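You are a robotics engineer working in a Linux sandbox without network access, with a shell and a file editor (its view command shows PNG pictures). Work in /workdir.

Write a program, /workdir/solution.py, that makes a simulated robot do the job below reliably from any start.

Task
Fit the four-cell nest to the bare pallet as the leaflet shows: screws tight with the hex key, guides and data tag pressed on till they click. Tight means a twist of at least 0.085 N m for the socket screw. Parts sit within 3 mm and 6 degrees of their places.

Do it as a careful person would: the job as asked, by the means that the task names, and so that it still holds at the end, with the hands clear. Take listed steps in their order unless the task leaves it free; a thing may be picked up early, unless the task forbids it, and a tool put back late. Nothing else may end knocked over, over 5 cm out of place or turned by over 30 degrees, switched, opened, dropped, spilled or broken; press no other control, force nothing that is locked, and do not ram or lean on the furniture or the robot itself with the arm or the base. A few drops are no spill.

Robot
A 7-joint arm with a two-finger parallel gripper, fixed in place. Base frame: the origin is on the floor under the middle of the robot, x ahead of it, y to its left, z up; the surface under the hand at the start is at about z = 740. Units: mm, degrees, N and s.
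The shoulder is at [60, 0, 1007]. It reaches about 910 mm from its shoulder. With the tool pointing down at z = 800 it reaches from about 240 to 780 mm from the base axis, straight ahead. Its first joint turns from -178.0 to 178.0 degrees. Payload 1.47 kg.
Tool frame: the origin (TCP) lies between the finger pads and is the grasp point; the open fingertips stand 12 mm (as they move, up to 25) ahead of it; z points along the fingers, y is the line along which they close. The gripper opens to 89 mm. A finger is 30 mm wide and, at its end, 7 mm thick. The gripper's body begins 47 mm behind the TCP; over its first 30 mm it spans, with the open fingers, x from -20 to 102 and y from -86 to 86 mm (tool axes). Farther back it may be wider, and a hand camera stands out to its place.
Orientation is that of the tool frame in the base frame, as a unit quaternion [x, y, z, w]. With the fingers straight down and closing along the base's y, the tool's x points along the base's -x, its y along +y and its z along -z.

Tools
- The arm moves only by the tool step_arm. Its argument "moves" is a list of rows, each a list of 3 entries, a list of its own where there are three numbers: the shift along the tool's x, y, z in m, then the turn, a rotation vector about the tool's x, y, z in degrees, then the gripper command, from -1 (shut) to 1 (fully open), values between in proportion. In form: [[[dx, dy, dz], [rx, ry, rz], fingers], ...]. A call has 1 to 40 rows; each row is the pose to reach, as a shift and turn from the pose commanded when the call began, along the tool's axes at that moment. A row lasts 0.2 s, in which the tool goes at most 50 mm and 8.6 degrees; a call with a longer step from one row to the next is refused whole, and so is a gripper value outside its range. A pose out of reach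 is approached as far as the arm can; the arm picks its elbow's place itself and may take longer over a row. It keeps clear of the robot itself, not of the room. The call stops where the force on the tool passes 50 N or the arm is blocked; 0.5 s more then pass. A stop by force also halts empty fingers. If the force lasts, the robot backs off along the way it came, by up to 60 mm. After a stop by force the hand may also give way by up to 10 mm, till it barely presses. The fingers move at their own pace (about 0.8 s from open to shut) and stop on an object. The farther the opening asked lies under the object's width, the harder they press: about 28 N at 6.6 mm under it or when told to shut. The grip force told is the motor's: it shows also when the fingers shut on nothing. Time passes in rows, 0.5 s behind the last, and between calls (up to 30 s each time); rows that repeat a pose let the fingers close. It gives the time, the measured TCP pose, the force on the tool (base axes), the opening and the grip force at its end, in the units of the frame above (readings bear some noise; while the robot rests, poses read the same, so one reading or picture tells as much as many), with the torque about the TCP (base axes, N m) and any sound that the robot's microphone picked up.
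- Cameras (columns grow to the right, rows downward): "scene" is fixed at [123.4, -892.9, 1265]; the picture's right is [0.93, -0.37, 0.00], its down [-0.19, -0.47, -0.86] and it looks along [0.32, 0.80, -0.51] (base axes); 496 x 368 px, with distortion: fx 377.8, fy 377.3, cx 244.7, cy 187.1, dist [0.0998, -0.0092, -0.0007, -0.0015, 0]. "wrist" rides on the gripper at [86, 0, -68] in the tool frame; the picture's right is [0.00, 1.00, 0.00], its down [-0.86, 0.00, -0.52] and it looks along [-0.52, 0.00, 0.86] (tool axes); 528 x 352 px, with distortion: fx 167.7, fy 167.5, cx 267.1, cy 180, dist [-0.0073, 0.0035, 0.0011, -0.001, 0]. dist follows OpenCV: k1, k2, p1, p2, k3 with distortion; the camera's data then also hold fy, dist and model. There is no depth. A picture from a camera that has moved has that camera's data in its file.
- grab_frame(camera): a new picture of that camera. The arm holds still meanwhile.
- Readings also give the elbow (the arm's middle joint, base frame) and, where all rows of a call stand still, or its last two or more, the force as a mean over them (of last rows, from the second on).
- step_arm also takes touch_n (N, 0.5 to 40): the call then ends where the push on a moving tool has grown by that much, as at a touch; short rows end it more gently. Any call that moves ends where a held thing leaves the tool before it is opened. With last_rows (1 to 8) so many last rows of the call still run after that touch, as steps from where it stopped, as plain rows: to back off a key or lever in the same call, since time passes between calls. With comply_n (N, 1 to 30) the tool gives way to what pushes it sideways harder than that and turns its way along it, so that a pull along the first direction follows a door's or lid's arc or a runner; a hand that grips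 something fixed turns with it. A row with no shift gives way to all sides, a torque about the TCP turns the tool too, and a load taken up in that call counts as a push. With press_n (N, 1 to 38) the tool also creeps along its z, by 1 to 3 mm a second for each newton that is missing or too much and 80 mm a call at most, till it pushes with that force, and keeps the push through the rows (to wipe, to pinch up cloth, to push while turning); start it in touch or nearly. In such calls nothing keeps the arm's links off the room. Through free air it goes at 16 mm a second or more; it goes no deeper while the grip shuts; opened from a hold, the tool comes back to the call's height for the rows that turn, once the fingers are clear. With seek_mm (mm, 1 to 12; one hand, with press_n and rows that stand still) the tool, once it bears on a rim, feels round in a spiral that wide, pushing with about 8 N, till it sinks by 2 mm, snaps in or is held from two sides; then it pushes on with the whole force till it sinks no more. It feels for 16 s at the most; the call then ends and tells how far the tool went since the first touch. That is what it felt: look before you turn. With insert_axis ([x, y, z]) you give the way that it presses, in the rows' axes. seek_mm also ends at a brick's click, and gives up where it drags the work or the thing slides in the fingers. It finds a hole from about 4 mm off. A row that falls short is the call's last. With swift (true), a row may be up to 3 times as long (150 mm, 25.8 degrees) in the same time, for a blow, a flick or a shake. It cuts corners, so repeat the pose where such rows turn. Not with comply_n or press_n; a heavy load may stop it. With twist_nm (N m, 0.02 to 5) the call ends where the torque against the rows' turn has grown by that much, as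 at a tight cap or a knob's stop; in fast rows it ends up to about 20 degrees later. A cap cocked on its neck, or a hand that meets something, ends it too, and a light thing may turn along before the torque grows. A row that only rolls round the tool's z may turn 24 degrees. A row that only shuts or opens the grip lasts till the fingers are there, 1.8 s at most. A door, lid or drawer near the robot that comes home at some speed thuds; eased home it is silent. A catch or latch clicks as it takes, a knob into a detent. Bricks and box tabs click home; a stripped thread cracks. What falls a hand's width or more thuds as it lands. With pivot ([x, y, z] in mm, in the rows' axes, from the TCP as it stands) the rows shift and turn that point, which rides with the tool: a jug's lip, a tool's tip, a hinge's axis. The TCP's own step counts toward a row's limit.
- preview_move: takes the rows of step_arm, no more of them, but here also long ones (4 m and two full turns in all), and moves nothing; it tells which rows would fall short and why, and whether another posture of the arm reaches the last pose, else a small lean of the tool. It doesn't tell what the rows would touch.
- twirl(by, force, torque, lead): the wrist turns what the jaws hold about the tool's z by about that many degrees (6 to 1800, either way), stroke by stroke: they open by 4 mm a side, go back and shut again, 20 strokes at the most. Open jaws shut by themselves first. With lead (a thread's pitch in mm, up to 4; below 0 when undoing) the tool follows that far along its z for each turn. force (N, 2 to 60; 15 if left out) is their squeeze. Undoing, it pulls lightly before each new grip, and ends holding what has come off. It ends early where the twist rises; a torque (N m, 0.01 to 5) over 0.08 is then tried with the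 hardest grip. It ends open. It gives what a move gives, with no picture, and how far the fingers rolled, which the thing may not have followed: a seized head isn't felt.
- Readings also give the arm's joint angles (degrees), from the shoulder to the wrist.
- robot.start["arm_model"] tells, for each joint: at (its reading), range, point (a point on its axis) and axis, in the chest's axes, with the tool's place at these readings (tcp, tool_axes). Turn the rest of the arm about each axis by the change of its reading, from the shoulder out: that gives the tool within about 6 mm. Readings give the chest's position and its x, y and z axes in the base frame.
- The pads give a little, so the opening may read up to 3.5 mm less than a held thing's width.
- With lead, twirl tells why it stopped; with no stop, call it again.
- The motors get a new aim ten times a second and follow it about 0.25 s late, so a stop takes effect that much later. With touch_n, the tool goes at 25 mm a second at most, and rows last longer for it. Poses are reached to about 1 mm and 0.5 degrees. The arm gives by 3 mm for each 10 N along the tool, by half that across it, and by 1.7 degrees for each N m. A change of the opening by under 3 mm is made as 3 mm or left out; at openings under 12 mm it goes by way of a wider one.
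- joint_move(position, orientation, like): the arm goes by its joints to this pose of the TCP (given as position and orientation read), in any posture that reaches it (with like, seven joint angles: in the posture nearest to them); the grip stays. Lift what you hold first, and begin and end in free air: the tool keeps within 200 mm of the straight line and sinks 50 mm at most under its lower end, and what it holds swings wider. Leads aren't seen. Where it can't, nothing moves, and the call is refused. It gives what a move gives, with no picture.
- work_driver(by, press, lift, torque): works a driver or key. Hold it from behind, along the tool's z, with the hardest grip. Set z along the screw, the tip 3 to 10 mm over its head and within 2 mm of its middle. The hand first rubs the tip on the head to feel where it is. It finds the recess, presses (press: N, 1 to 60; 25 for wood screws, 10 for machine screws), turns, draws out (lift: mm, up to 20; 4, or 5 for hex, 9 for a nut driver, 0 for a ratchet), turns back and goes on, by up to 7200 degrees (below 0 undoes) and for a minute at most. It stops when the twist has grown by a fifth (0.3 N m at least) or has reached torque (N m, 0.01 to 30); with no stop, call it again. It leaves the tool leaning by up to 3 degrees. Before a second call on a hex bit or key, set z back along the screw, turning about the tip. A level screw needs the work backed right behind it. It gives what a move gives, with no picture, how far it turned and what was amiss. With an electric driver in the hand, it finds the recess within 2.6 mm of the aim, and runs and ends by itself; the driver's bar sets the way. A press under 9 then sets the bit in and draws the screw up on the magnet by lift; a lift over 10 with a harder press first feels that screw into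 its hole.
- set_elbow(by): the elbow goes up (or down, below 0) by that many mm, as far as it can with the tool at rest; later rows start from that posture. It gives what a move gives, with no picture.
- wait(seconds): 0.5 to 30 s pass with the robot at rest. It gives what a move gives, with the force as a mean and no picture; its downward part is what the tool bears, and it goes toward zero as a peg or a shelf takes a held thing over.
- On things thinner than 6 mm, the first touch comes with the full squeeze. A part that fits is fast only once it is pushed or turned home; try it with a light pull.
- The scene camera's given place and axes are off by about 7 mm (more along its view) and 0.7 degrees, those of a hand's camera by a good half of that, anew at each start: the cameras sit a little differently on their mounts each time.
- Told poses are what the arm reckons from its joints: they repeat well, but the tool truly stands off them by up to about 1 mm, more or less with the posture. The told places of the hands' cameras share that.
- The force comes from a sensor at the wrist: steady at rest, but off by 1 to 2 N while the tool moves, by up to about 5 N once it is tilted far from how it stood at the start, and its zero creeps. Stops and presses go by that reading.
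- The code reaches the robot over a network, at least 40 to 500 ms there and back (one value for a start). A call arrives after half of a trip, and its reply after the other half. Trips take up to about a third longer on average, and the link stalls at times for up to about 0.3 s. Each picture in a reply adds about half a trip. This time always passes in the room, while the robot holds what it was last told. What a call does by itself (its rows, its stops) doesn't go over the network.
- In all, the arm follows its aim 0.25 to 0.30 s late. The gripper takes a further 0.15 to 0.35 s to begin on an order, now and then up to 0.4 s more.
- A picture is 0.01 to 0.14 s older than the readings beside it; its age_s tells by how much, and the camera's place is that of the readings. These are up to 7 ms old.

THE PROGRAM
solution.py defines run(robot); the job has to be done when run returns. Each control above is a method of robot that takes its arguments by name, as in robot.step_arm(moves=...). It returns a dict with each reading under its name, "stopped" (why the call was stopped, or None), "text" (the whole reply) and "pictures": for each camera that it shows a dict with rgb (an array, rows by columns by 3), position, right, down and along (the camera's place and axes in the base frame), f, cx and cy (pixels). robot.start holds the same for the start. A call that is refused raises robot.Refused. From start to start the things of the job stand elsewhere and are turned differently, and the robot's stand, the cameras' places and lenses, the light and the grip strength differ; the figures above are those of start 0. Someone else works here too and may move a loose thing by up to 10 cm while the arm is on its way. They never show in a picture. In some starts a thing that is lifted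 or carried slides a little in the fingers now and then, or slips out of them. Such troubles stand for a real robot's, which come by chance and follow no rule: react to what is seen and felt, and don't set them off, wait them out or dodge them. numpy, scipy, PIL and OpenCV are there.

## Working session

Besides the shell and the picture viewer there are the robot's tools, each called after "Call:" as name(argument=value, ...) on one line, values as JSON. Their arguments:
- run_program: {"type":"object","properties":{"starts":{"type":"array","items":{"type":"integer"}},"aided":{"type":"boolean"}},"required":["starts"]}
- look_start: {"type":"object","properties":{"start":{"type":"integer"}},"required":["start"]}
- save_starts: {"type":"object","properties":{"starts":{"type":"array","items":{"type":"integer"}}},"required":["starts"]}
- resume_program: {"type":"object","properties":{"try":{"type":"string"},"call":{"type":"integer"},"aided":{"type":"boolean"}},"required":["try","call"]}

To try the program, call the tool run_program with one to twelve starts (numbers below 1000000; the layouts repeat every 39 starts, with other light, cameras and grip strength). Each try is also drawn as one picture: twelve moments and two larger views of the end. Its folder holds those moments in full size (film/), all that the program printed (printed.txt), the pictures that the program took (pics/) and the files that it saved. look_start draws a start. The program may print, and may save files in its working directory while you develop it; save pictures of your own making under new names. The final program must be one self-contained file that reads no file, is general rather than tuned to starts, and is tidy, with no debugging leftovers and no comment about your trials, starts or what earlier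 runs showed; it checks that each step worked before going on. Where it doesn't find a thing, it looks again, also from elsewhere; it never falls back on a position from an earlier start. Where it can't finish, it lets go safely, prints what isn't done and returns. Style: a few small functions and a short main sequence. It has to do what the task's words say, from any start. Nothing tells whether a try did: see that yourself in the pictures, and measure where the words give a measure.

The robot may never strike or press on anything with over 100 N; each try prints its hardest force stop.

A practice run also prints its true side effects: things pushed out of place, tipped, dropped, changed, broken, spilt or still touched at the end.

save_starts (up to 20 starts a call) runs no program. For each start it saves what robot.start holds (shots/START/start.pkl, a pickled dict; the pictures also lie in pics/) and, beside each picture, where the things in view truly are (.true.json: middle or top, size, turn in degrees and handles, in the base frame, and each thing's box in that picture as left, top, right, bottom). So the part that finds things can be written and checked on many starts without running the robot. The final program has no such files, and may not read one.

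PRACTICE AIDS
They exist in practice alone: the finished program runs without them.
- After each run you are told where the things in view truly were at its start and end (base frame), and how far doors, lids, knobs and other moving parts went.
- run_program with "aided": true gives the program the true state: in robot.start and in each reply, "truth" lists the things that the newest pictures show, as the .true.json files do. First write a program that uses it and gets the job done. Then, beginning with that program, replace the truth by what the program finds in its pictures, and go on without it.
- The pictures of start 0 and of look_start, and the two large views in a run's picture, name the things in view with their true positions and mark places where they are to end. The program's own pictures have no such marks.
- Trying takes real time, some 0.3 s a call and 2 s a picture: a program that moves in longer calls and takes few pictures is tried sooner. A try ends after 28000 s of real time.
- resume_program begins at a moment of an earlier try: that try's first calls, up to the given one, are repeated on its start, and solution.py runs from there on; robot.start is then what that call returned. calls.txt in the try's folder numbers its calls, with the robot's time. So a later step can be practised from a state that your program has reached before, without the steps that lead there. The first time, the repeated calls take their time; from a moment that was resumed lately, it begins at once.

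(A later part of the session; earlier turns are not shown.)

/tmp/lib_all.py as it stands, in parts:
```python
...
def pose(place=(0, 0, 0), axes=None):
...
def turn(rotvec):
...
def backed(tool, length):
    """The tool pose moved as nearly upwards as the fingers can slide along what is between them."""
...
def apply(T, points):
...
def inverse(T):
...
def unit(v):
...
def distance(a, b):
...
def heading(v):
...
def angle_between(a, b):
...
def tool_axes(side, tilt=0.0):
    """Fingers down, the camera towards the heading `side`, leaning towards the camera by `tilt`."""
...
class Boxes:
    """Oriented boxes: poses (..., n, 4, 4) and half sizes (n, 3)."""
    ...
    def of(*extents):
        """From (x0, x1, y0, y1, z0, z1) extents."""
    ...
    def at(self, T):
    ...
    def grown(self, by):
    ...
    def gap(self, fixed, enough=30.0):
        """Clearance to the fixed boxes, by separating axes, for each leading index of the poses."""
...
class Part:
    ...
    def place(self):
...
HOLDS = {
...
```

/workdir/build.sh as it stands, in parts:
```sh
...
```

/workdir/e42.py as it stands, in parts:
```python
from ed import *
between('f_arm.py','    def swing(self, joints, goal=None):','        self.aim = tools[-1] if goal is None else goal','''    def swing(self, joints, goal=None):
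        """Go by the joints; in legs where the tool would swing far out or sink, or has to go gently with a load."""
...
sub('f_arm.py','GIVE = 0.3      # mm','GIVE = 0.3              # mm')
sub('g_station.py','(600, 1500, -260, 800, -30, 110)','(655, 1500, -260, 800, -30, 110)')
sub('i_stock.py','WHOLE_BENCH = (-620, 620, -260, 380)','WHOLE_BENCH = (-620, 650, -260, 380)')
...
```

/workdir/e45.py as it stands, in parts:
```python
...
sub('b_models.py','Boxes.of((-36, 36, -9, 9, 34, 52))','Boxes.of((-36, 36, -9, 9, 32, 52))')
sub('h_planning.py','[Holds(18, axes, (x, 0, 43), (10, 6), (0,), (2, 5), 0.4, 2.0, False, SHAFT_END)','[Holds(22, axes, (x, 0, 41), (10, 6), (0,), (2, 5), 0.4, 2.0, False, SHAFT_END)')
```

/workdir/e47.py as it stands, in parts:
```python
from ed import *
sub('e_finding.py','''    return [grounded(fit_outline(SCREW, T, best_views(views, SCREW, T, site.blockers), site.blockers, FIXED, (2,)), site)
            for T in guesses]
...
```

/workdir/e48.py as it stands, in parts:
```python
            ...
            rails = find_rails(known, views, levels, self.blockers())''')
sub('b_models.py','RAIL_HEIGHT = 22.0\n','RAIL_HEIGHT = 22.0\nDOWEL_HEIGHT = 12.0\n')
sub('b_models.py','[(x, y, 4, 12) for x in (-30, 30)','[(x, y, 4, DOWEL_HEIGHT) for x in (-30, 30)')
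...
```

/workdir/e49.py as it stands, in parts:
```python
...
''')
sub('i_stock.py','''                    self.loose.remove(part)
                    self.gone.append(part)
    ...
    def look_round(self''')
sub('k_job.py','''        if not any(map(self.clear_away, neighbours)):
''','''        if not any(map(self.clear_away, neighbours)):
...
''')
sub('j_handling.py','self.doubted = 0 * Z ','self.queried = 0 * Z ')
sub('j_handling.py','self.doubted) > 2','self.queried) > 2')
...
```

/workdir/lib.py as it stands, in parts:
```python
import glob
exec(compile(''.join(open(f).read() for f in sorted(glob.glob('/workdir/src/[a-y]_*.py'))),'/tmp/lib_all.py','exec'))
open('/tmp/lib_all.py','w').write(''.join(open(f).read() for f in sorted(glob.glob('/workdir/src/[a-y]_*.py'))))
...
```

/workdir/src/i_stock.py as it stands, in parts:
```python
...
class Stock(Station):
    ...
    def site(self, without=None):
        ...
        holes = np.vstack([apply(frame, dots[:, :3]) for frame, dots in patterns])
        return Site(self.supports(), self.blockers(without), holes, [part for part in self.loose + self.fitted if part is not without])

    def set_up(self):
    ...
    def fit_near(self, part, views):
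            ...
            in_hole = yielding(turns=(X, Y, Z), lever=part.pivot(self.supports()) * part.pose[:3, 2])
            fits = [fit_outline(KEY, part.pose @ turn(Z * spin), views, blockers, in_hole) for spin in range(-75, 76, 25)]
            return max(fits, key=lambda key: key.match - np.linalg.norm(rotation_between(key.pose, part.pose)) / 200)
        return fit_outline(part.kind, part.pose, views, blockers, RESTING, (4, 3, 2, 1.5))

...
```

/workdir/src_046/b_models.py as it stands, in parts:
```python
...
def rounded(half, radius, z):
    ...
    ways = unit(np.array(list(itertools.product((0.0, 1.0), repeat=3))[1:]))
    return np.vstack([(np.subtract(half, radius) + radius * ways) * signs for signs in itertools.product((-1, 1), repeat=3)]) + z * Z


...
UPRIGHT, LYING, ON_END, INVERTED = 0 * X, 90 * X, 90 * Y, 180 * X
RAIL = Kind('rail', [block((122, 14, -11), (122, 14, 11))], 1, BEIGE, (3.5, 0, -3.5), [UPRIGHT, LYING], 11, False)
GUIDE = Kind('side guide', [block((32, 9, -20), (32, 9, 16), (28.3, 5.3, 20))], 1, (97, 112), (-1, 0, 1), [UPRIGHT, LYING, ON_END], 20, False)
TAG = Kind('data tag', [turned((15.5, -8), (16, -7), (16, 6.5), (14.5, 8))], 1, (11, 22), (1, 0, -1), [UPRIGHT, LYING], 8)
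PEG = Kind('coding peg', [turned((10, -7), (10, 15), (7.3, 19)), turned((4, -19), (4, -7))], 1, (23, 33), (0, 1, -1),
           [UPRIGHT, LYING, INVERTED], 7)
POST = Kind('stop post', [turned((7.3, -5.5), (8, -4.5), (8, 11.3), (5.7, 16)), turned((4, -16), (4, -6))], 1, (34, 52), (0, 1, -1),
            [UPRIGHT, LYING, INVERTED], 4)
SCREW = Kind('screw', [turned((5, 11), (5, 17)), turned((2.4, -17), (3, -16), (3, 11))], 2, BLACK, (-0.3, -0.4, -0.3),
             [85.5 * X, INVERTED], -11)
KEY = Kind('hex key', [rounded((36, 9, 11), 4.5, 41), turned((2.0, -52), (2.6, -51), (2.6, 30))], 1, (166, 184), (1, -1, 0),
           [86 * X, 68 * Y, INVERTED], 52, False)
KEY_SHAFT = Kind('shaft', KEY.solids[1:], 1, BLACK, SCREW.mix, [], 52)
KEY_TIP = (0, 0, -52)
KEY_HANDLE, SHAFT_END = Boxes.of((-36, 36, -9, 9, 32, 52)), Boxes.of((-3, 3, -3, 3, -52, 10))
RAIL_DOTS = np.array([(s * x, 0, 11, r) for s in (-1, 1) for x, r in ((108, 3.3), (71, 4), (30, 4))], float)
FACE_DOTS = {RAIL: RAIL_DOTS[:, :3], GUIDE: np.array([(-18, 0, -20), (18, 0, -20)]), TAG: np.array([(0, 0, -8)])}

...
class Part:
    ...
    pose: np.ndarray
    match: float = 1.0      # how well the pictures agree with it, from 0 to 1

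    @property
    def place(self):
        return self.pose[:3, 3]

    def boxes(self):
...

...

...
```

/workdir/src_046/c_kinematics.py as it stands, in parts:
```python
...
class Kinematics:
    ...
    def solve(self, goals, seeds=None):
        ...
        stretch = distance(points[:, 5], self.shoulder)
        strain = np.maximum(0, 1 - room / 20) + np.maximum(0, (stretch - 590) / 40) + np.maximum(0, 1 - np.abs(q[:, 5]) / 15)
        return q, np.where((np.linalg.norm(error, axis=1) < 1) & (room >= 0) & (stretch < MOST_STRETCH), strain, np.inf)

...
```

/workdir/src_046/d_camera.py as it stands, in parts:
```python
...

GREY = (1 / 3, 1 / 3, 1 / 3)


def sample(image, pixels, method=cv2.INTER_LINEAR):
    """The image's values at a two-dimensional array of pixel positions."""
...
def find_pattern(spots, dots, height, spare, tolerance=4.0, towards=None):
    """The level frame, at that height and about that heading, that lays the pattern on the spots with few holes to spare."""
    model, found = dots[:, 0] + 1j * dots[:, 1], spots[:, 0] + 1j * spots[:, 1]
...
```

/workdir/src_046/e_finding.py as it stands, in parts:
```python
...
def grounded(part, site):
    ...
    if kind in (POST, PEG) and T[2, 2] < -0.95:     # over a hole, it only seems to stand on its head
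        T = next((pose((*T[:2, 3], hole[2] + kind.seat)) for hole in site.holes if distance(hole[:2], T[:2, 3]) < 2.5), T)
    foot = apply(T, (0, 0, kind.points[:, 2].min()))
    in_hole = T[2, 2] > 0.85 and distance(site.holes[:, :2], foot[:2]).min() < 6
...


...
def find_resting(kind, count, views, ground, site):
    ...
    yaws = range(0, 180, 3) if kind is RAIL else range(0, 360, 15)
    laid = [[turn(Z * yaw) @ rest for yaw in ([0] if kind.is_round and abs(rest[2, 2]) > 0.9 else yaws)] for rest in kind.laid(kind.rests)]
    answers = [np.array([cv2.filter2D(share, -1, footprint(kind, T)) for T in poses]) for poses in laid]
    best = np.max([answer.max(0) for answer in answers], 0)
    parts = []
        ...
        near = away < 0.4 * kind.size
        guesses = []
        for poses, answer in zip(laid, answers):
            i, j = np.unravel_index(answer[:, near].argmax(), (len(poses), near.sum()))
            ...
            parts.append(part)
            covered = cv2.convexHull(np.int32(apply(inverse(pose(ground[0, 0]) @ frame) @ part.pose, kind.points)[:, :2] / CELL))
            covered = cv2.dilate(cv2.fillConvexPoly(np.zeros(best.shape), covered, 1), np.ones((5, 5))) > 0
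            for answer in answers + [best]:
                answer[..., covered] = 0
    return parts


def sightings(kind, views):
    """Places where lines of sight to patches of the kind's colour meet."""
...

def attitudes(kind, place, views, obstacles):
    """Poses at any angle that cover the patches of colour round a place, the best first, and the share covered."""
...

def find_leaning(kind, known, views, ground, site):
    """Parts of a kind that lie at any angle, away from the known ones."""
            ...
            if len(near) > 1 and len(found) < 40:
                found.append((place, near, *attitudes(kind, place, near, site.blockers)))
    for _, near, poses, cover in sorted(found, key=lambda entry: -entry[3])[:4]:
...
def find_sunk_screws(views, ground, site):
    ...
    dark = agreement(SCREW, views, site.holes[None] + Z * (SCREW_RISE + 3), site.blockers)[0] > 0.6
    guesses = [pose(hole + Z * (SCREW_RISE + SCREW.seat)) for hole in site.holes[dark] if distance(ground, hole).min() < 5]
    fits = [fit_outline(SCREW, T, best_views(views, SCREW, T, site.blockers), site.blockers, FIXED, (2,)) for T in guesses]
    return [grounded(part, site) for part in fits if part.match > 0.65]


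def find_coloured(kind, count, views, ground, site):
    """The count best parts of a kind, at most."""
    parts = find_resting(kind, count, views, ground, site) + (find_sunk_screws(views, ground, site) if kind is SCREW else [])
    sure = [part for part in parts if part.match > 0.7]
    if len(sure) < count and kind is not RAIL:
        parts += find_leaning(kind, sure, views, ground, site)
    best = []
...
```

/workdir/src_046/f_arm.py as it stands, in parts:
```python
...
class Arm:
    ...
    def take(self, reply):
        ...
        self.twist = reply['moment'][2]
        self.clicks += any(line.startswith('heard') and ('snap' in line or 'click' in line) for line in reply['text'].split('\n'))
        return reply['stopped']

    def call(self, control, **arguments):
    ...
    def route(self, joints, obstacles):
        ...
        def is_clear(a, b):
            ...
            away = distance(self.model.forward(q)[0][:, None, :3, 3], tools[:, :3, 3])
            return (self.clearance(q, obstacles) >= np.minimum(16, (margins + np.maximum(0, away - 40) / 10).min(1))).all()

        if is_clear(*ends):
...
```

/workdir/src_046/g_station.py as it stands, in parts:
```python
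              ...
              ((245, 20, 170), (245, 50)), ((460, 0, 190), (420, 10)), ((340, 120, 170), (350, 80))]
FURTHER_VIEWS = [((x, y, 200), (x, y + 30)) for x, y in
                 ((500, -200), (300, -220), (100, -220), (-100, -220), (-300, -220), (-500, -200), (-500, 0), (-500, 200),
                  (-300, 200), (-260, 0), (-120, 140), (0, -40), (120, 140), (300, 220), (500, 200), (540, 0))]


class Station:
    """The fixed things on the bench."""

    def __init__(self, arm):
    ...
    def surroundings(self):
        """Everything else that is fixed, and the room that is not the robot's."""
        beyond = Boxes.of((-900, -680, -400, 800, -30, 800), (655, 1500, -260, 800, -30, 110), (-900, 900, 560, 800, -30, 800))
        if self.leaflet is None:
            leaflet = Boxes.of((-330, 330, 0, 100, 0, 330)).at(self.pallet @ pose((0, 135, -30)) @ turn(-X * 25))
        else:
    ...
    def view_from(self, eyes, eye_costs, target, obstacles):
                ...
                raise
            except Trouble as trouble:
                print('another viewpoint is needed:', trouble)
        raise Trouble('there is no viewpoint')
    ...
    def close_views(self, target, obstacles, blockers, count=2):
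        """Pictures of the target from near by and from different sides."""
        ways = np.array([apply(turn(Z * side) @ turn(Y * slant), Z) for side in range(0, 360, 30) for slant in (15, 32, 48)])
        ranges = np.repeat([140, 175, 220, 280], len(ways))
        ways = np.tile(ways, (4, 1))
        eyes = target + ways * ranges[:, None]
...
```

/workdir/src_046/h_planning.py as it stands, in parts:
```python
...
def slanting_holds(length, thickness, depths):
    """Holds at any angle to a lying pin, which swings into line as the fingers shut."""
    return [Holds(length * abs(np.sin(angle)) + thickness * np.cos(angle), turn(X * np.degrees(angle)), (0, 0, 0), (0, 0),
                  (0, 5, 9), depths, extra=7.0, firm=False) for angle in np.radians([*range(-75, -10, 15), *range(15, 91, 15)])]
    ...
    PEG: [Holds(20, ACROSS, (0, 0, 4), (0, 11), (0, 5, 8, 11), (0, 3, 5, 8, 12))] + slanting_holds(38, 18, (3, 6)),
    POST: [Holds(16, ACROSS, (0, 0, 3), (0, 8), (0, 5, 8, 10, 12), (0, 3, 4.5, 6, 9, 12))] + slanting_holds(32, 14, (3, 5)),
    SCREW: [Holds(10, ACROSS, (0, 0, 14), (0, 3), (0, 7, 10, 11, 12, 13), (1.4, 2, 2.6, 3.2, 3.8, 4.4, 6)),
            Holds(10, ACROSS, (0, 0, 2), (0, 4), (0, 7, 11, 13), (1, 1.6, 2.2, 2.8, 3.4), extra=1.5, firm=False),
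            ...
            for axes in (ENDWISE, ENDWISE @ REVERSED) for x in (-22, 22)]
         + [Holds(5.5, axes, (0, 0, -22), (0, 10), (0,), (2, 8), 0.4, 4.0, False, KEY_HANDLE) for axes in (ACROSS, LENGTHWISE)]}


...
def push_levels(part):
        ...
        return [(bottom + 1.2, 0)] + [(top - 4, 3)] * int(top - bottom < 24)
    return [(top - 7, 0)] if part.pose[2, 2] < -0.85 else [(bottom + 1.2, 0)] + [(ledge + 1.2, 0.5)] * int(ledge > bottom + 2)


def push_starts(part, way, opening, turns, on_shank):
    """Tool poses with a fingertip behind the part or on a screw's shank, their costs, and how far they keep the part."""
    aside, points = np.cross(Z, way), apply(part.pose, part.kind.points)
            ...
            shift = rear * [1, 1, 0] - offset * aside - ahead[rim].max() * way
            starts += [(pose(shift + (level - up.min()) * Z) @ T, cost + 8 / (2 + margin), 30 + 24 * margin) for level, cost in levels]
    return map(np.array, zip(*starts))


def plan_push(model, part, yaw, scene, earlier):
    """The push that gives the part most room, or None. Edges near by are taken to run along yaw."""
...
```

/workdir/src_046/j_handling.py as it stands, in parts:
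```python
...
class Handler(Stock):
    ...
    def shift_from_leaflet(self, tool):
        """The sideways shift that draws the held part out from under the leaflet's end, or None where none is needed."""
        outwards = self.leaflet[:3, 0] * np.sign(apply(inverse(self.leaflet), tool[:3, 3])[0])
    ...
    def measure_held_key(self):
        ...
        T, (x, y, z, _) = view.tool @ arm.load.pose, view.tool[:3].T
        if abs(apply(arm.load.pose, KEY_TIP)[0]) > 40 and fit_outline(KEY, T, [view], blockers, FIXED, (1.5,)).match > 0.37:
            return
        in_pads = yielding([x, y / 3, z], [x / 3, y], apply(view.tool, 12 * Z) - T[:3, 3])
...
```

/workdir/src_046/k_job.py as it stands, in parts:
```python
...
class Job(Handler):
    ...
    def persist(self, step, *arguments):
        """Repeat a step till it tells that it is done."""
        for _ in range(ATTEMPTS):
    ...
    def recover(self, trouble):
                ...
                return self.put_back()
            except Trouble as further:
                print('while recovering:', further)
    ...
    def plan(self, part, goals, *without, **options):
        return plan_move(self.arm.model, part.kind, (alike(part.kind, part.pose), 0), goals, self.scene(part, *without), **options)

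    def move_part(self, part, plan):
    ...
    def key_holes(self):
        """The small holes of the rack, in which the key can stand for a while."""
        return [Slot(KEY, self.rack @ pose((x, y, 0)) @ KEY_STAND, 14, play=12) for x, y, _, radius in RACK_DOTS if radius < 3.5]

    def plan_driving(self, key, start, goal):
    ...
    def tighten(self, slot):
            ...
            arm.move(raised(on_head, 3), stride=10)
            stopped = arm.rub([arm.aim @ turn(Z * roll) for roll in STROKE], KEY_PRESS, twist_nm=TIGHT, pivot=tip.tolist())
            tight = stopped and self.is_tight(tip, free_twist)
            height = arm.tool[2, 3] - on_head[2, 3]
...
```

```bash
cd /workdir && rm -rf src_pre && cp -r src src_pre && cat > e1.py <<'E'
from ed import *
f='b_models.py'
sub(f,'''    return np.vstack([(np.subtract(half, radius) + radius * ways) * signs for signs in itertools.product((-1, 1), repeat=3)]) + z * Z
''','''    corner = np.subtract(half, radius) + radius * ways
    return np.vstack([corner * signs for signs in itertools.product((-1, 1), repeat=3)]) + z * Z
''')
between(f,"RAIL = Kind(","KEY_TIP = ",'''RAIL = Kind('rail', [block((122, 14, -11), (122, 14, 11))],
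            shown=1, colour=BEIGE, mix=(3.5, 0, -3.5), rests=[UPRIGHT, LYING], seat=11, is_round=False)
GUIDE = Kind('side guide', [block((32, 9, -20), (32, 9, 16), (28.3, 5.3, 20))],
             shown=1, colour=(97, 112), mix=(-1, 0, 1), rests=[UPRIGHT, LYING, ON_END], seat=20, is_round=False)
TAG = Kind('data tag', [turned((15.5, -8), (16, -7), (16, 6.5), (14.5, 8))],
           shown=1, colour=(11, 22), mix=(1, 0, -1), rests=[UPRIGHT, LYING], seat=8)
PEG = Kind('coding peg', [turned((10, -7), (10, 15), (7.3, 19)), turned((4, -19), (4, -7))],
           shown=1, colour=(23, 33), mix=(0, 1, -1), rests=[UPRIGHT, LYING, INVERTED], seat=7)
POST = Kind('stop post', [turned((7.3, -5.5), (8, -4.5), (8, 11.3), (5.7, 16)), turned((4, -16), (4, -6))],
            shown=1, colour=(34, 52), mix=(0, 1, -1), rests=[UPRIGHT, LYING, INVERTED], seat=4)
SCREW = Kind('screw', [turned((5, 11), (5, 17)), turned((2.4, -17), (3, -16), (3, 11))],
             shown=2, colour=BLACK, mix=(-0.3, -0.4, -0.3), rests=[85.5 * X, INVERTED], seat=-11)
KEY = Kind('hex key', [rounded((36, 9, 11), 4.5, 41), turned((2.0, -52), (2.6, -51), (2.6, 30))],
           shown=1, colour=(166, 184), mix=(1, -1, 0), rests=[86 * X, 68 * Y, INVERTED], seat=52, is_round=False)
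KEY_SHAFT = Kind('shaft', KEY.solids[1:], shown=1, colour=BLACK, mix=SCREW.mix, rests=[], seat=52)
''')
sub('c_kinematics.py','''        strain = np.maximum(0, 1 - room / 20) + np.maximum(0, (stretch - 590) / 40) + np.maximum(0, 1 - np.abs(q[:, 5]) / 15)
''','''        strain = np.maximum(0, [1 - room / 20, (stretch - 590) / 40, 1 - np.abs(q[:, 5]) / 15]).sum(0)
''')
f='d_camera.py'
sub(f,'"""The level frame, at that height and about that heading, that lays the pattern on the spots with few holes to spare."""',
 '"""The level frame, at that height and about that heading, that lays all but a few holes on the spots."""')
sub(f,'''

GREY = (1 / 3, 1 / 3, 1 / 3)
''','')
sub(f,'''pictures

class View:''','''pictures

GREY = (1 / 3, 1 / 3, 1 / 3)


class View:''')
f='e_finding.py'
sub(f,'''        T = next((pose((*T[:2, 3], hole[2] + kind.seat)) for hole in site.holes if distance(hole[:2], T[:2, 3]) < 2.5), T)
''','''        under = site.holes[distance(site.holes[:, :2], T[:2, 3]) < 2.5]
        T = pose((*T[:2, 3], under[0, 2] + kind.seat)) if len(under) else T
''')
sub(f,'''    laid = [[turn(Z * yaw) @ rest for yaw in ([0] if kind.is_round and abs(rest[2, 2]) > 0.9 else yaws)] for rest in kind.laid(kind.rests)]
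''','''    laid = [[turn(Z * yaw) @ rest for yaw in ([0] if kind.is_round and abs(rest[2, 2]) > 0.9 else yaws)]
            for rest in kind.laid(kind.rests)]
''')
sub(f,'''            covered = cv2.convexHull(np.int32(apply(inverse(pose(ground[0, 0]) @ frame) @ part.pose, kind.points)[:, :2] / CELL))
            covered = cv2.dilate(cv2.fillConvexPoly(np.zeros(best.shape), covered, 1), np.ones((5, 5))) > 0
''','''            cells = np.int32(apply(inverse(pose(ground[0, 0]) @ frame) @ part.pose, kind.points)[:, :2] / CELL)
            covered = cv2.fillConvexPoly(np.zeros(best.shape), cv2.convexHull(cells), 1)
            covered = cv2.dilate(covered, np.ones((5, 5))) > 0
''')
sub(f,'def attitudes(kind, place, views, obstacles):','def attitudes(kind, place, views):')
sub(f,'attitudes(kind, place, near, site.blockers)','attitudes(kind, place, near)')
sub(f,'''def find_leaning(''','''def distinct(kind, poses):
    """Those of the poses that are turned clearly otherwise than the ones before them."""
    kept = []
    for T in poses:
        if all(T[:3, 2] @ other[:3, 2] < 0.9 or not kind.is_round and abs(T[:3, 0] @ other[:3, 0]) < 0.85
               for other in kept):
            kept.append(T)
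    return kept


def find_leaning(''')
between(f,'''        guesses = []
        for T in poses if cover''','''    return parts


def find_sunk''','''        for T in distinct(kind, poses)[:7] if cover > 0.55 else []:
            part = fit_outline(kind, T, near, site.blockers, FREE, (8, 6, 4, 3, 2, 1.5))
            part.match -= 0.1
            parts.append(right_way_up(grounded(part, site), near, site.blockers))
''')
sub(f,'''    guesses = [pose(hole + Z * (SCREW_RISE + SCREW.seat)) for hole in site.holes[dark] if distance(ground, hole).min() < 5]
    fits = [fit_outline(SCREW, T, best_views(views, SCREW, T, site.blockers), site.blockers, FIXED, (2,)) for T in guesses]
''','''    guesses = [pose(hole + Z * (SCREW_RISE + SCREW.seat))
               for hole in site.holes[dark] if distance(ground, hole).min() < 5]
    fits = [fit_outline(SCREW, T, best_views(views, SCREW, T, site.blockers), site.blockers, FIXED, (2,))
            for T in guesses]
''')
sub(f,'''    parts = find_resting(kind, count, views, ground, site) + (find_sunk_screws(views, ground, site) if kind is SCREW else [])
''','''    parts = find_resting(kind, count, views, ground, site)
    if kind is SCREW:
        parts += find_sunk_screws(views, ground, site)
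''')
f='f_arm.py'
sub(f,'''        self.clicks += any(line.startswith('heard') and ('snap' in line or 'click' in line) for line in reply['text'].split('\\n'))
''','''        heard = ' '.join(line for line in reply['text'].split('\\n') if line.startswith('heard'))
        self.clicks += 'snap' in heard or 'click' in heard
''')
sub(f,'''            return (self.clearance(q, obstacles) >= np.minimum(16, (margins + np.maximum(0, away - 40) / 10).min(1))).all()
''','''            needed = np.minimum(16, (margins + np.maximum(0, away - 40) / 10).min(1))
            return (self.clearance(q, obstacles) >= needed).all()
''')
f='g_station.py'
between(f,'FURTHER_VIEWS = ','\n\nclass Station','''FURTHER_VIEWS = [((x, y, 200), (x, y + 30)) for x, y in
                 ((500, -200), (300, -220), (100, -220), (-100, -220), (-300, -220), (-500, -200), (-500, 0),
                  (-500, 200), (-300, 200), (-260, 0), (-120, 140), (0, -40), (120, 140), (300, 220), (500, 200),
                  (540, 0))]
''')
sub(f,'''        beyond = Boxes.of((-900, -680, -400, 800, -30, 800), (655, 1500, -260, 800, -30, 110), (-900, 900, 560, 800, -30, 800))
''','''        beyond = Boxes.of((-900, -680, -400, 800, -30, 800), (655, 1500, -260, 800, -30, 110),
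                          (-900, 900, 560, 800, -30, 800))
''')
sub(f,'''        ways = np.array([apply(turn(Z * side) @ turn(Y * slant), Z) for side in range(0, 360, 30) for slant in (15, 32, 48)])
''','''        ways = np.array([apply(turn(Z * side) @ turn(Y * slant), Z)
                         for side in range(0, 360, 30) for slant in (15, 32, 48)])
''')
f='h_planning.py'
between(f,'''    return [Holds(length * abs(''','\n\nHOLDS = ','''    angles = np.r_[-75:-10:15, 15:91:15]
    widths = length * np.abs(np.sin(np.radians(angles))) + thickness * np.cos(np.radians(angles))
    return [Holds(width, turn(X * angle), (0, 0, 0), (0, 0), (0, 5, 9), depths, extra=7.0, firm=False)
            for width, angle in zip(widths, angles)]
''')
sub(f,'(0, 3, 4.5, 6, 9, 12))] + slanting_holds(32, 14, (3, 5)),','(0, 3, 4.5, 6, 9, 12))]\n          + slanting_holds(32, 14, (3, 5)),')
sub(f,'False, KEY_HANDLE) for axes in (ACROSS, LENGTHWISE)]}','False, KEY_HANDLE)\n            for axes in (ACROSS, LENGTHWISE)]}')
sub(f,'''    return [(top - 7, 0)] if part.pose[2, 2] < -0.85 else [(bottom + 1.2, 0)] + [(ledge + 1.2, 0.5)] * int(ledge > bottom + 2)
''','''    if part.pose[2, 2] < -0.85:
        return [(top - 7, 0)]
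    return [(bottom + 1.2, 0)] + [(ledge + 1.2, 0.5)] * int(ledge > bottom + 2)
''')
sub(f,'"""Tool poses with a fingertip behind the part or on a screw\'s shank, their costs, and how far they keep the part."""',
 '"""Tool poses with a fingertip behind the part or on a screw\'s shank, their costs, and how far they can push."""')
sub(f,'''cost + 8 / (2 + margin), 30 + 24 * margin) for level, cost in levels]''','''cost + 8 / (2 + margin), 30 + 24 * margin)
                       for level, cost in levels]''')
between(f,'def plan_push(',None,'''def best_push(model, part, scene, way, on_shank, opening, turns, worths, chance):
    """The best push along one way, for the given worths of its lengths, or None. Chance varies the choice."""
    hand, obstacles = hand_boxes(opening), scene.supports + scene.others
    tools, costs, keeps = push_starts(part, way, opening, turns, on_shank)
    costs += scene.penalty(hand, tools) + opening / 50 + angle_between(tools[:, :3, 2], -Z) / 25
    costs += np.random.uniform(0, chance, len(costs))
    good = np.argsort(costs)[:min(200, np.isfinite(costs).sum())]
    if not len(good):
        return None
    tools, costs = tools[good], costs[good]
    paths = np.array([pose((length + 3) * way) for length in PUSH_LENGTHS]) @ tools[:, None]
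    free = hand.at(paths.reshape(-1, 4, 4)).gap(obstacles.grown([1, 1, 0]), 1.0).reshape(paths.shape[:2]) > 0
    worth = np.where(np.logical_and.accumulate(free, 1) & (PUSH_LENGTHS <= keeps[good, None]), worths, -np.inf)
    ends = paths[np.arange(len(paths)), worth.argmax(1)]
    joints, strain = model.solve(backed(tools, APPROACH))
    costs += strain + model.solve(tools, joints)[1] + model.solve(ends, joints)[1] - worth.max(1)
    costs[model.wrist_boxes(joints).gap(obstacles, 80.0) < 10] = np.inf
    i = costs.argmin()
    return Push(costs[i], part.place, way, opening, tools[i], ends[i], joints[i], on_shank)


def plan_push(model, part, yaw, scene, earlier):
    """The push that gives the part most room, or None. Edges near by are taken to run along yaw."""
    sides = yaw + np.arange(0, 360, 22.5)
    ways = [(turn(Z * side)[:3, 0], False) for side in sides]
    if part.kind is SCREW and abs(part.pose[2, 2]) < 0.5:
        ways.append((unit(part.pose[:3, 2] * [1, 1, 0]), True))
    in_vain = [push.way for push in earlier if distance(push.origin, part.place) < 8]
    worths = [push_worth(model, part, way, scene, earlier) - 6 * sum(way @ other > 0.95 for other in in_vain)
              for way, _ in ways]
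    best, limit = None, np.inf
    for k in sorted(range(len(ways)), key=lambda k: -worths[k].max()):
        way, on_shank = ways[k]
        for opening, rolls in ((0, (0,)), (50, (-16, 16))):
            if 2 - worths[k].max() + opening / 50 >= limit:
                break
            turns = [tool_axes(side, tilt) @ turn(X * roll)
                     for side in [*sides, *heading(way) + np.arange(0, 360, 90) * on_shank]
                     for tilt in (0, -25, 25, -40, -55) for roll in rolls]
            push = best_push(model, part, scene, way, on_shank, opening, turns, worths[k], len(in_vain))
            if push is not None and push.cost < limit:
                best, limit = push, push.cost
    return best


''')
f='i_stock.py'
sub(f,'''        return Site(self.supports(), self.blockers(without), holes, [part for part in self.loose + self.fitted if part is not without])
''','''        known = [part for part in self.loose + self.fitted if part is not without]
        return Site(self.supports(), self.blockers(without), holes, known)
''')
sub(f,'''views, blockers, in_hole) for spin in range(-75, 76, 25)]''','''views, blockers, in_hole)
                    for spin in range(-75, 76, 25)]''')
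f='j_handling.py'
sub(f,'"""The sideways shift that draws the held part out from under the leaflet\'s end, or None where none is needed."""','"""The shift that draws the held part out from under the leaflet\'s end, or None where none is needed."""')
sub(f,'''        if abs(apply(arm.load.pose, KEY_TIP)[0]) > 40 and fit_outline(KEY, T, [view], blockers, FIXED, (1.5,)).match > 0.37:
''','''        aslant = abs(apply(arm.load.pose, KEY_TIP)[0]) > 40
        if aslant and fit_outline(KEY, T, [view], blockers, FIXED, (1.5,)).match > 0.37:
''')
f='k_job.py'
sub(f,'''        return plan_move(self.arm.model, part.kind, (alike(part.kind, part.pose), 0), goals, self.scene(part, *without), **options)
''','''        starts = (alike(part.kind, part.pose), 0)
        return plan_move(self.arm.model, part.kind, starts, goals, self.scene(part, *without), **options)
''')
sub(f,'''14, play=12) for x, y, _, radius in RACK_DOTS if radius < 3.5]''','''14, play=12)
                for x, y, _, radius in RACK_DOTS if radius < 3.5]''')
sub(f,'''            stopped = arm.rub([arm.aim @ turn(Z * roll) for roll in STROKE], KEY_PRESS, twist_nm=TIGHT, pivot=tip.tolist())
''','''            stroke = [arm.aim @ turn(Z * roll) for roll in STROKE]
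            stopped = arm.rub(stroke, KEY_PRESS, twist_nm=TIGHT, pivot=tip.tolist())
''')
sub(f,'''        """Repeat a step till it tells that it is done."""''','''        """Repeat a step till it tells that it is done. A fit that the pictures leave open fails with a ValueError."""''')
sub(f,'''            except Trouble as trouble:
                print('trying again:', trouble)''','''            except (Trouble, ValueError) as trouble:
                print('trying again:', trouble)''')
sub(f,'''            except Trouble as further:''','''            except (Trouble, ValueError) as further:''')
E
python3 e1.py && ./build.sh final && awk 'length>120 {print FILENAME":"FNR": "$0}' src/*.py; diff <(cat src_pre/*.py) <(cat src/*.py) | grep -c '^[<>]'; cat simjob.py | head -50
```

```text
2347 solution.py
199
# kinematic dry run of the planning logic on the saved layouts
import sys,builtins
from world import *
exec(open("src/z_main.py").read())
def dry(n,sign):
    F=[f for f in sorted(glob.glob('runs/03[1-9]_start*/state.pkl')+glob.glob('runs/0[4-9]*_start*/state.pkl')) if int(f.split('start')[1].split('/')[0])%39==n]
    if F and sign==0: st=offline(F[-1].split('/')[1],'state'); st.arm.joints=np.array([0,10,0,110,0,60,0.])
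    else: st,_=world(n,sign or 1)
    log=[]; arm=st.arm; arm.tool=pose((450,0,1000)); arm.clicks=0
    st.loose=[p for p in st.loose if p.kind is not RAIL]
    for s in st.slots(RAIL,RAIL_PLACES,0,12): st.fitted.append(Part(RAIL,s.pose))
    st.inspect=lambda p:p
    def take(p,pl): st.loose.remove(p); arm.load=Part(p.kind,inverse(pl.hold)); st.taken_by=pl; arm.tool=pl.goal@pl.hold; st.last=(p,pl)
    def lay(goal,j):
        p,pl=st.last; st.loose.append(Part(p.kind,goal)); arm.load=None
        log.append(f"stage:{p.kind.name[-5:]}{uv(st,p.place)[:2].astype(int).tolist()}w{pl.width:.0f}c{pl.cost:.0f}")
    def shove(p,pu):
        way=(pu.end[:3,3]-pu.start[:3,3]); log.append(f"PUSH:{p.kind.name[-5:]}{uv(st,p.place)[:2].astype(int).tolist()}{(way@st.pallet[:3,:3])[:2].round().astype(int).tolist()}{'s' if pu.on_shank else ''}")
        p.pose=pose(way*(1-3/np.linalg.norm(way))*(0.4 if pu.on_shank else 1))@p.pose
    def settle_in(slot,known):
        part=Part(slot.kind,slot.pose); st.loose=[o for o in st.loose if o is not known]
        if slot.kind is KEY: st.loose.append(part); log.append('KEYMOVE') if known is None else 0
        else: st.fitted.append(part)
        if known is None and st.last[1].cost>6: log.append(f"hard:{slot.kind.name[-5:]}{uv(st,st.last[0].place)[:2].astype(int).tolist()}c{st.last[1].cost:.0f}")
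        return True
    st.take,st.lay_down,st.shove,st.settle_in=take,lay,shove,settle_in
    st.insert=lambda *a:True; st.let_go=lambda:setattr(arm,'load',None); st.recover=lambda t:log.append('TROUBLE')
    t=time.time()
    for name,step,slot in steps(st)[2:]:
        if step.__name__=='tighten' and not hasattr(st,'done'):
            st.take_key(); log.append(f"keyfrom{uv(st,st.last[0].place)[:2].astype(int).tolist()}c{st.last[1].cost:.1f}")
            st.loose.append(Part(KEY,st.taken_by.start)); arm.load=None; st.take_key=lambda:0; step=None; st.done=1
        if step is None or step.__name__=='tighten' or not any(p.kind is slot.kind for p in st.loose): continue
        try: st.persist(step,slot)
        except Stuck: log.append('STUCK'); break
    print(n,sign,round(time.time()-t),' '.join(log[:14]),len(log),flush=True)
for n in eval(sys.argv[1]):
    for sign in eval(sys.argv[2]):
        try: dry(n,sign)
        except IndexError as e: print(n,'no truth',e)
```

```bash
cd /workdir && sed -i "s#'/workdir/src/\[a-y\]_\*.py'#os.environ.get('SRC','/workdir/src')+'/[a-y]_*.py'#g; 1s/import glob/import glob,os/" lib.py && head -3 lib.py && cat > eq.py <<'E'
from t31 import *
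import lib
np.random.seed(0)
for run in ('046_start165','046_start203','045_start139'):
    S=pickle.load(open(f'runs/{run}/state.pkl','rb'))
    st=offline(run,'state',0); P=sorted(glob.glob(f'runs/{run}/view*.pkl'))
    V=[load_view(p,S['mount'],S['correction']) for p in P[1:14]]; V=[v for v in V if v.call<=S['calls']]
    st.loose=[]; st.search(V,WHOLE_BENCH)
    print(run,[(p.kind.name[-4:],p.place.round(2).tolist(),round(float(p.match),3)) for p in st.loose])
    for p in [p for p in st.loose if p.kind in(SCREW,POST)][::2]:
        pu=plan_push(st.arm.model,p,heading(st.pallet[:3,0]),st.scene(p),[])
        print(' push',pu and (round(pu.cost,3),pu.start[:3,3].round(2),pu.end[:3,3].round(2)))
        slot=st.slots(p.kind,SCREW_HOLES,27,23)[0]
        pl=st.plan(p,slot.goals()) or st.plan_staging(p,slot); print(' plan',pl and (round(pl.cost,3),pl.width,pl.hold[:3,3].round(2)))
    for kind in (POST,KEY,SCREW):
        st.loose=[p for p in st.loose if p.kind is not kind]
        print(' lean',[(p.place.round(2).tolist(),round(float(p.match),3)) for p in find_leaning(kind,[],V,st.ground(200,500,-200,200),st.site())][:5])
print([[round(h.width,4) for h in HOLDS[k]][-3:] for k in HOLDS], sum(h.poses.sum() for k in HOLDS for h in HOLDS[k]))
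E
(SRC=/workdir/src_pre python3 eq.py > eq_a.txt 2>&1 &  python3 eq.py > eq_b.txt 2>&1; wait); wc eq_a.txt eq_b.txt; diff eq_a.txt eq_b.txt && echo same; cut -c1-200 eq_b.txt | head -14
```

```text
import glob,os
exec(compile(''.join(open(f).read() for f in sorted(glob.glob(os.environ.get('SRC','/workdir/src')+'/[a-y]_*.py'))),'/tmp/lib_all.py','exec'))
open('/tmp/lib_all.py','w').write(''.join(open(f).read() for f in sorted(glob.glob(os.environ.get('SRC','/workdir/src')+'/[a-y]_*.py'))))
   37   664  5629 eq_a.txt
   37   664  5629 eq_b.txt
   74  1328 11258 total
same
046_start165 [('rail', [136.16, 727.08, 751.27], 1.0), ('rail', [100.69, 522.38, 751.13], 1.0), (' key', [677.22, 132.15, 795.94], 0.869), ('uide', [290.69, 230.5, 759.94], 0.784), ('uide', [353.67, 1
 push (np.float64(-9.037), array([643.1 , 354.31, 765.5 ]), array([643.15, 309.31, 765.5 ]))
 plan (np.float64(0.212), 16, array([ 1.71,  0.  , 15.98]))
 push (np.float64(-7.101), array([420.11,  72.64, 765.5 ]), array([420.08,  99.64, 765.5 ]))
 plan (np.float64(0.129), 16, array([ 1.71,  0.  , 15.98]))
 push (np.float64(-5.268), array([669.15, 260.71, 765.5 ]), array([650.04, 279.78, 765.5 ]))
 plan (np.float64(2.092), 10, array([22.4 ,  0.  , 23.48]))
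 push (np.float64(-6.926), array([425.5 ,  38.47, 765.5 ]), array([448.81,  61.83, 765.5 ]))
 plan (np.float64(5.005), 10, array([-24.14,   0.  ,  11.01]))
 lean [([639.49, 336.73, 756.71], 0.752), ([639.43, 336.29, 764.51], 0.0), ([421.06, 89.9, 763.44], 0.0), ([421.09, 90.32, 756.09], 0.685), ([656.06, -5.73, 756.22], 0.444)]
 lean [([677.23, 131.97, 796.39], 0.932), ([649.06, 159.81, 849.28], 0.0), ([688.63, 108.82, 804.96], 0.0), ([663.37, 158.79, 863.24], 0.0), ([647.19, 159.14, 835.49], 0.0)]
 lean [([370.22, 163.83, 752.03], 0.0), ([373.98, 162.5, 746.62], -0.0), ([374.53, 162.8, 745.31], -0.0), ([373.67, 164.05, 746.82], 0.0), ([601.46, 80.28, 752.33], 0.311)]
046_start203 [('rail', [203.88, 572.39, 750.99], 1.0), ('rail', [122.57, 662.03, 750.95], 1.0), (' key', [747.74, 130.65, 795.94], 0.9), ('uide', [331.87, 248.48, 748.94], 0.795), ('uide', [571.51, 22
 push (np.float64(-12.664), array([726.38,  66.59, 773.64]), array([711.44,  30.57, 773.64]))
```

```bash
cd /workdir && ./build.sh final && cp solution.py final_a.py && cp -r src src_047; grep -n -E "open\(|pickle|truth|DEV" solution.py | head
```

```text
2347 solution.py
```

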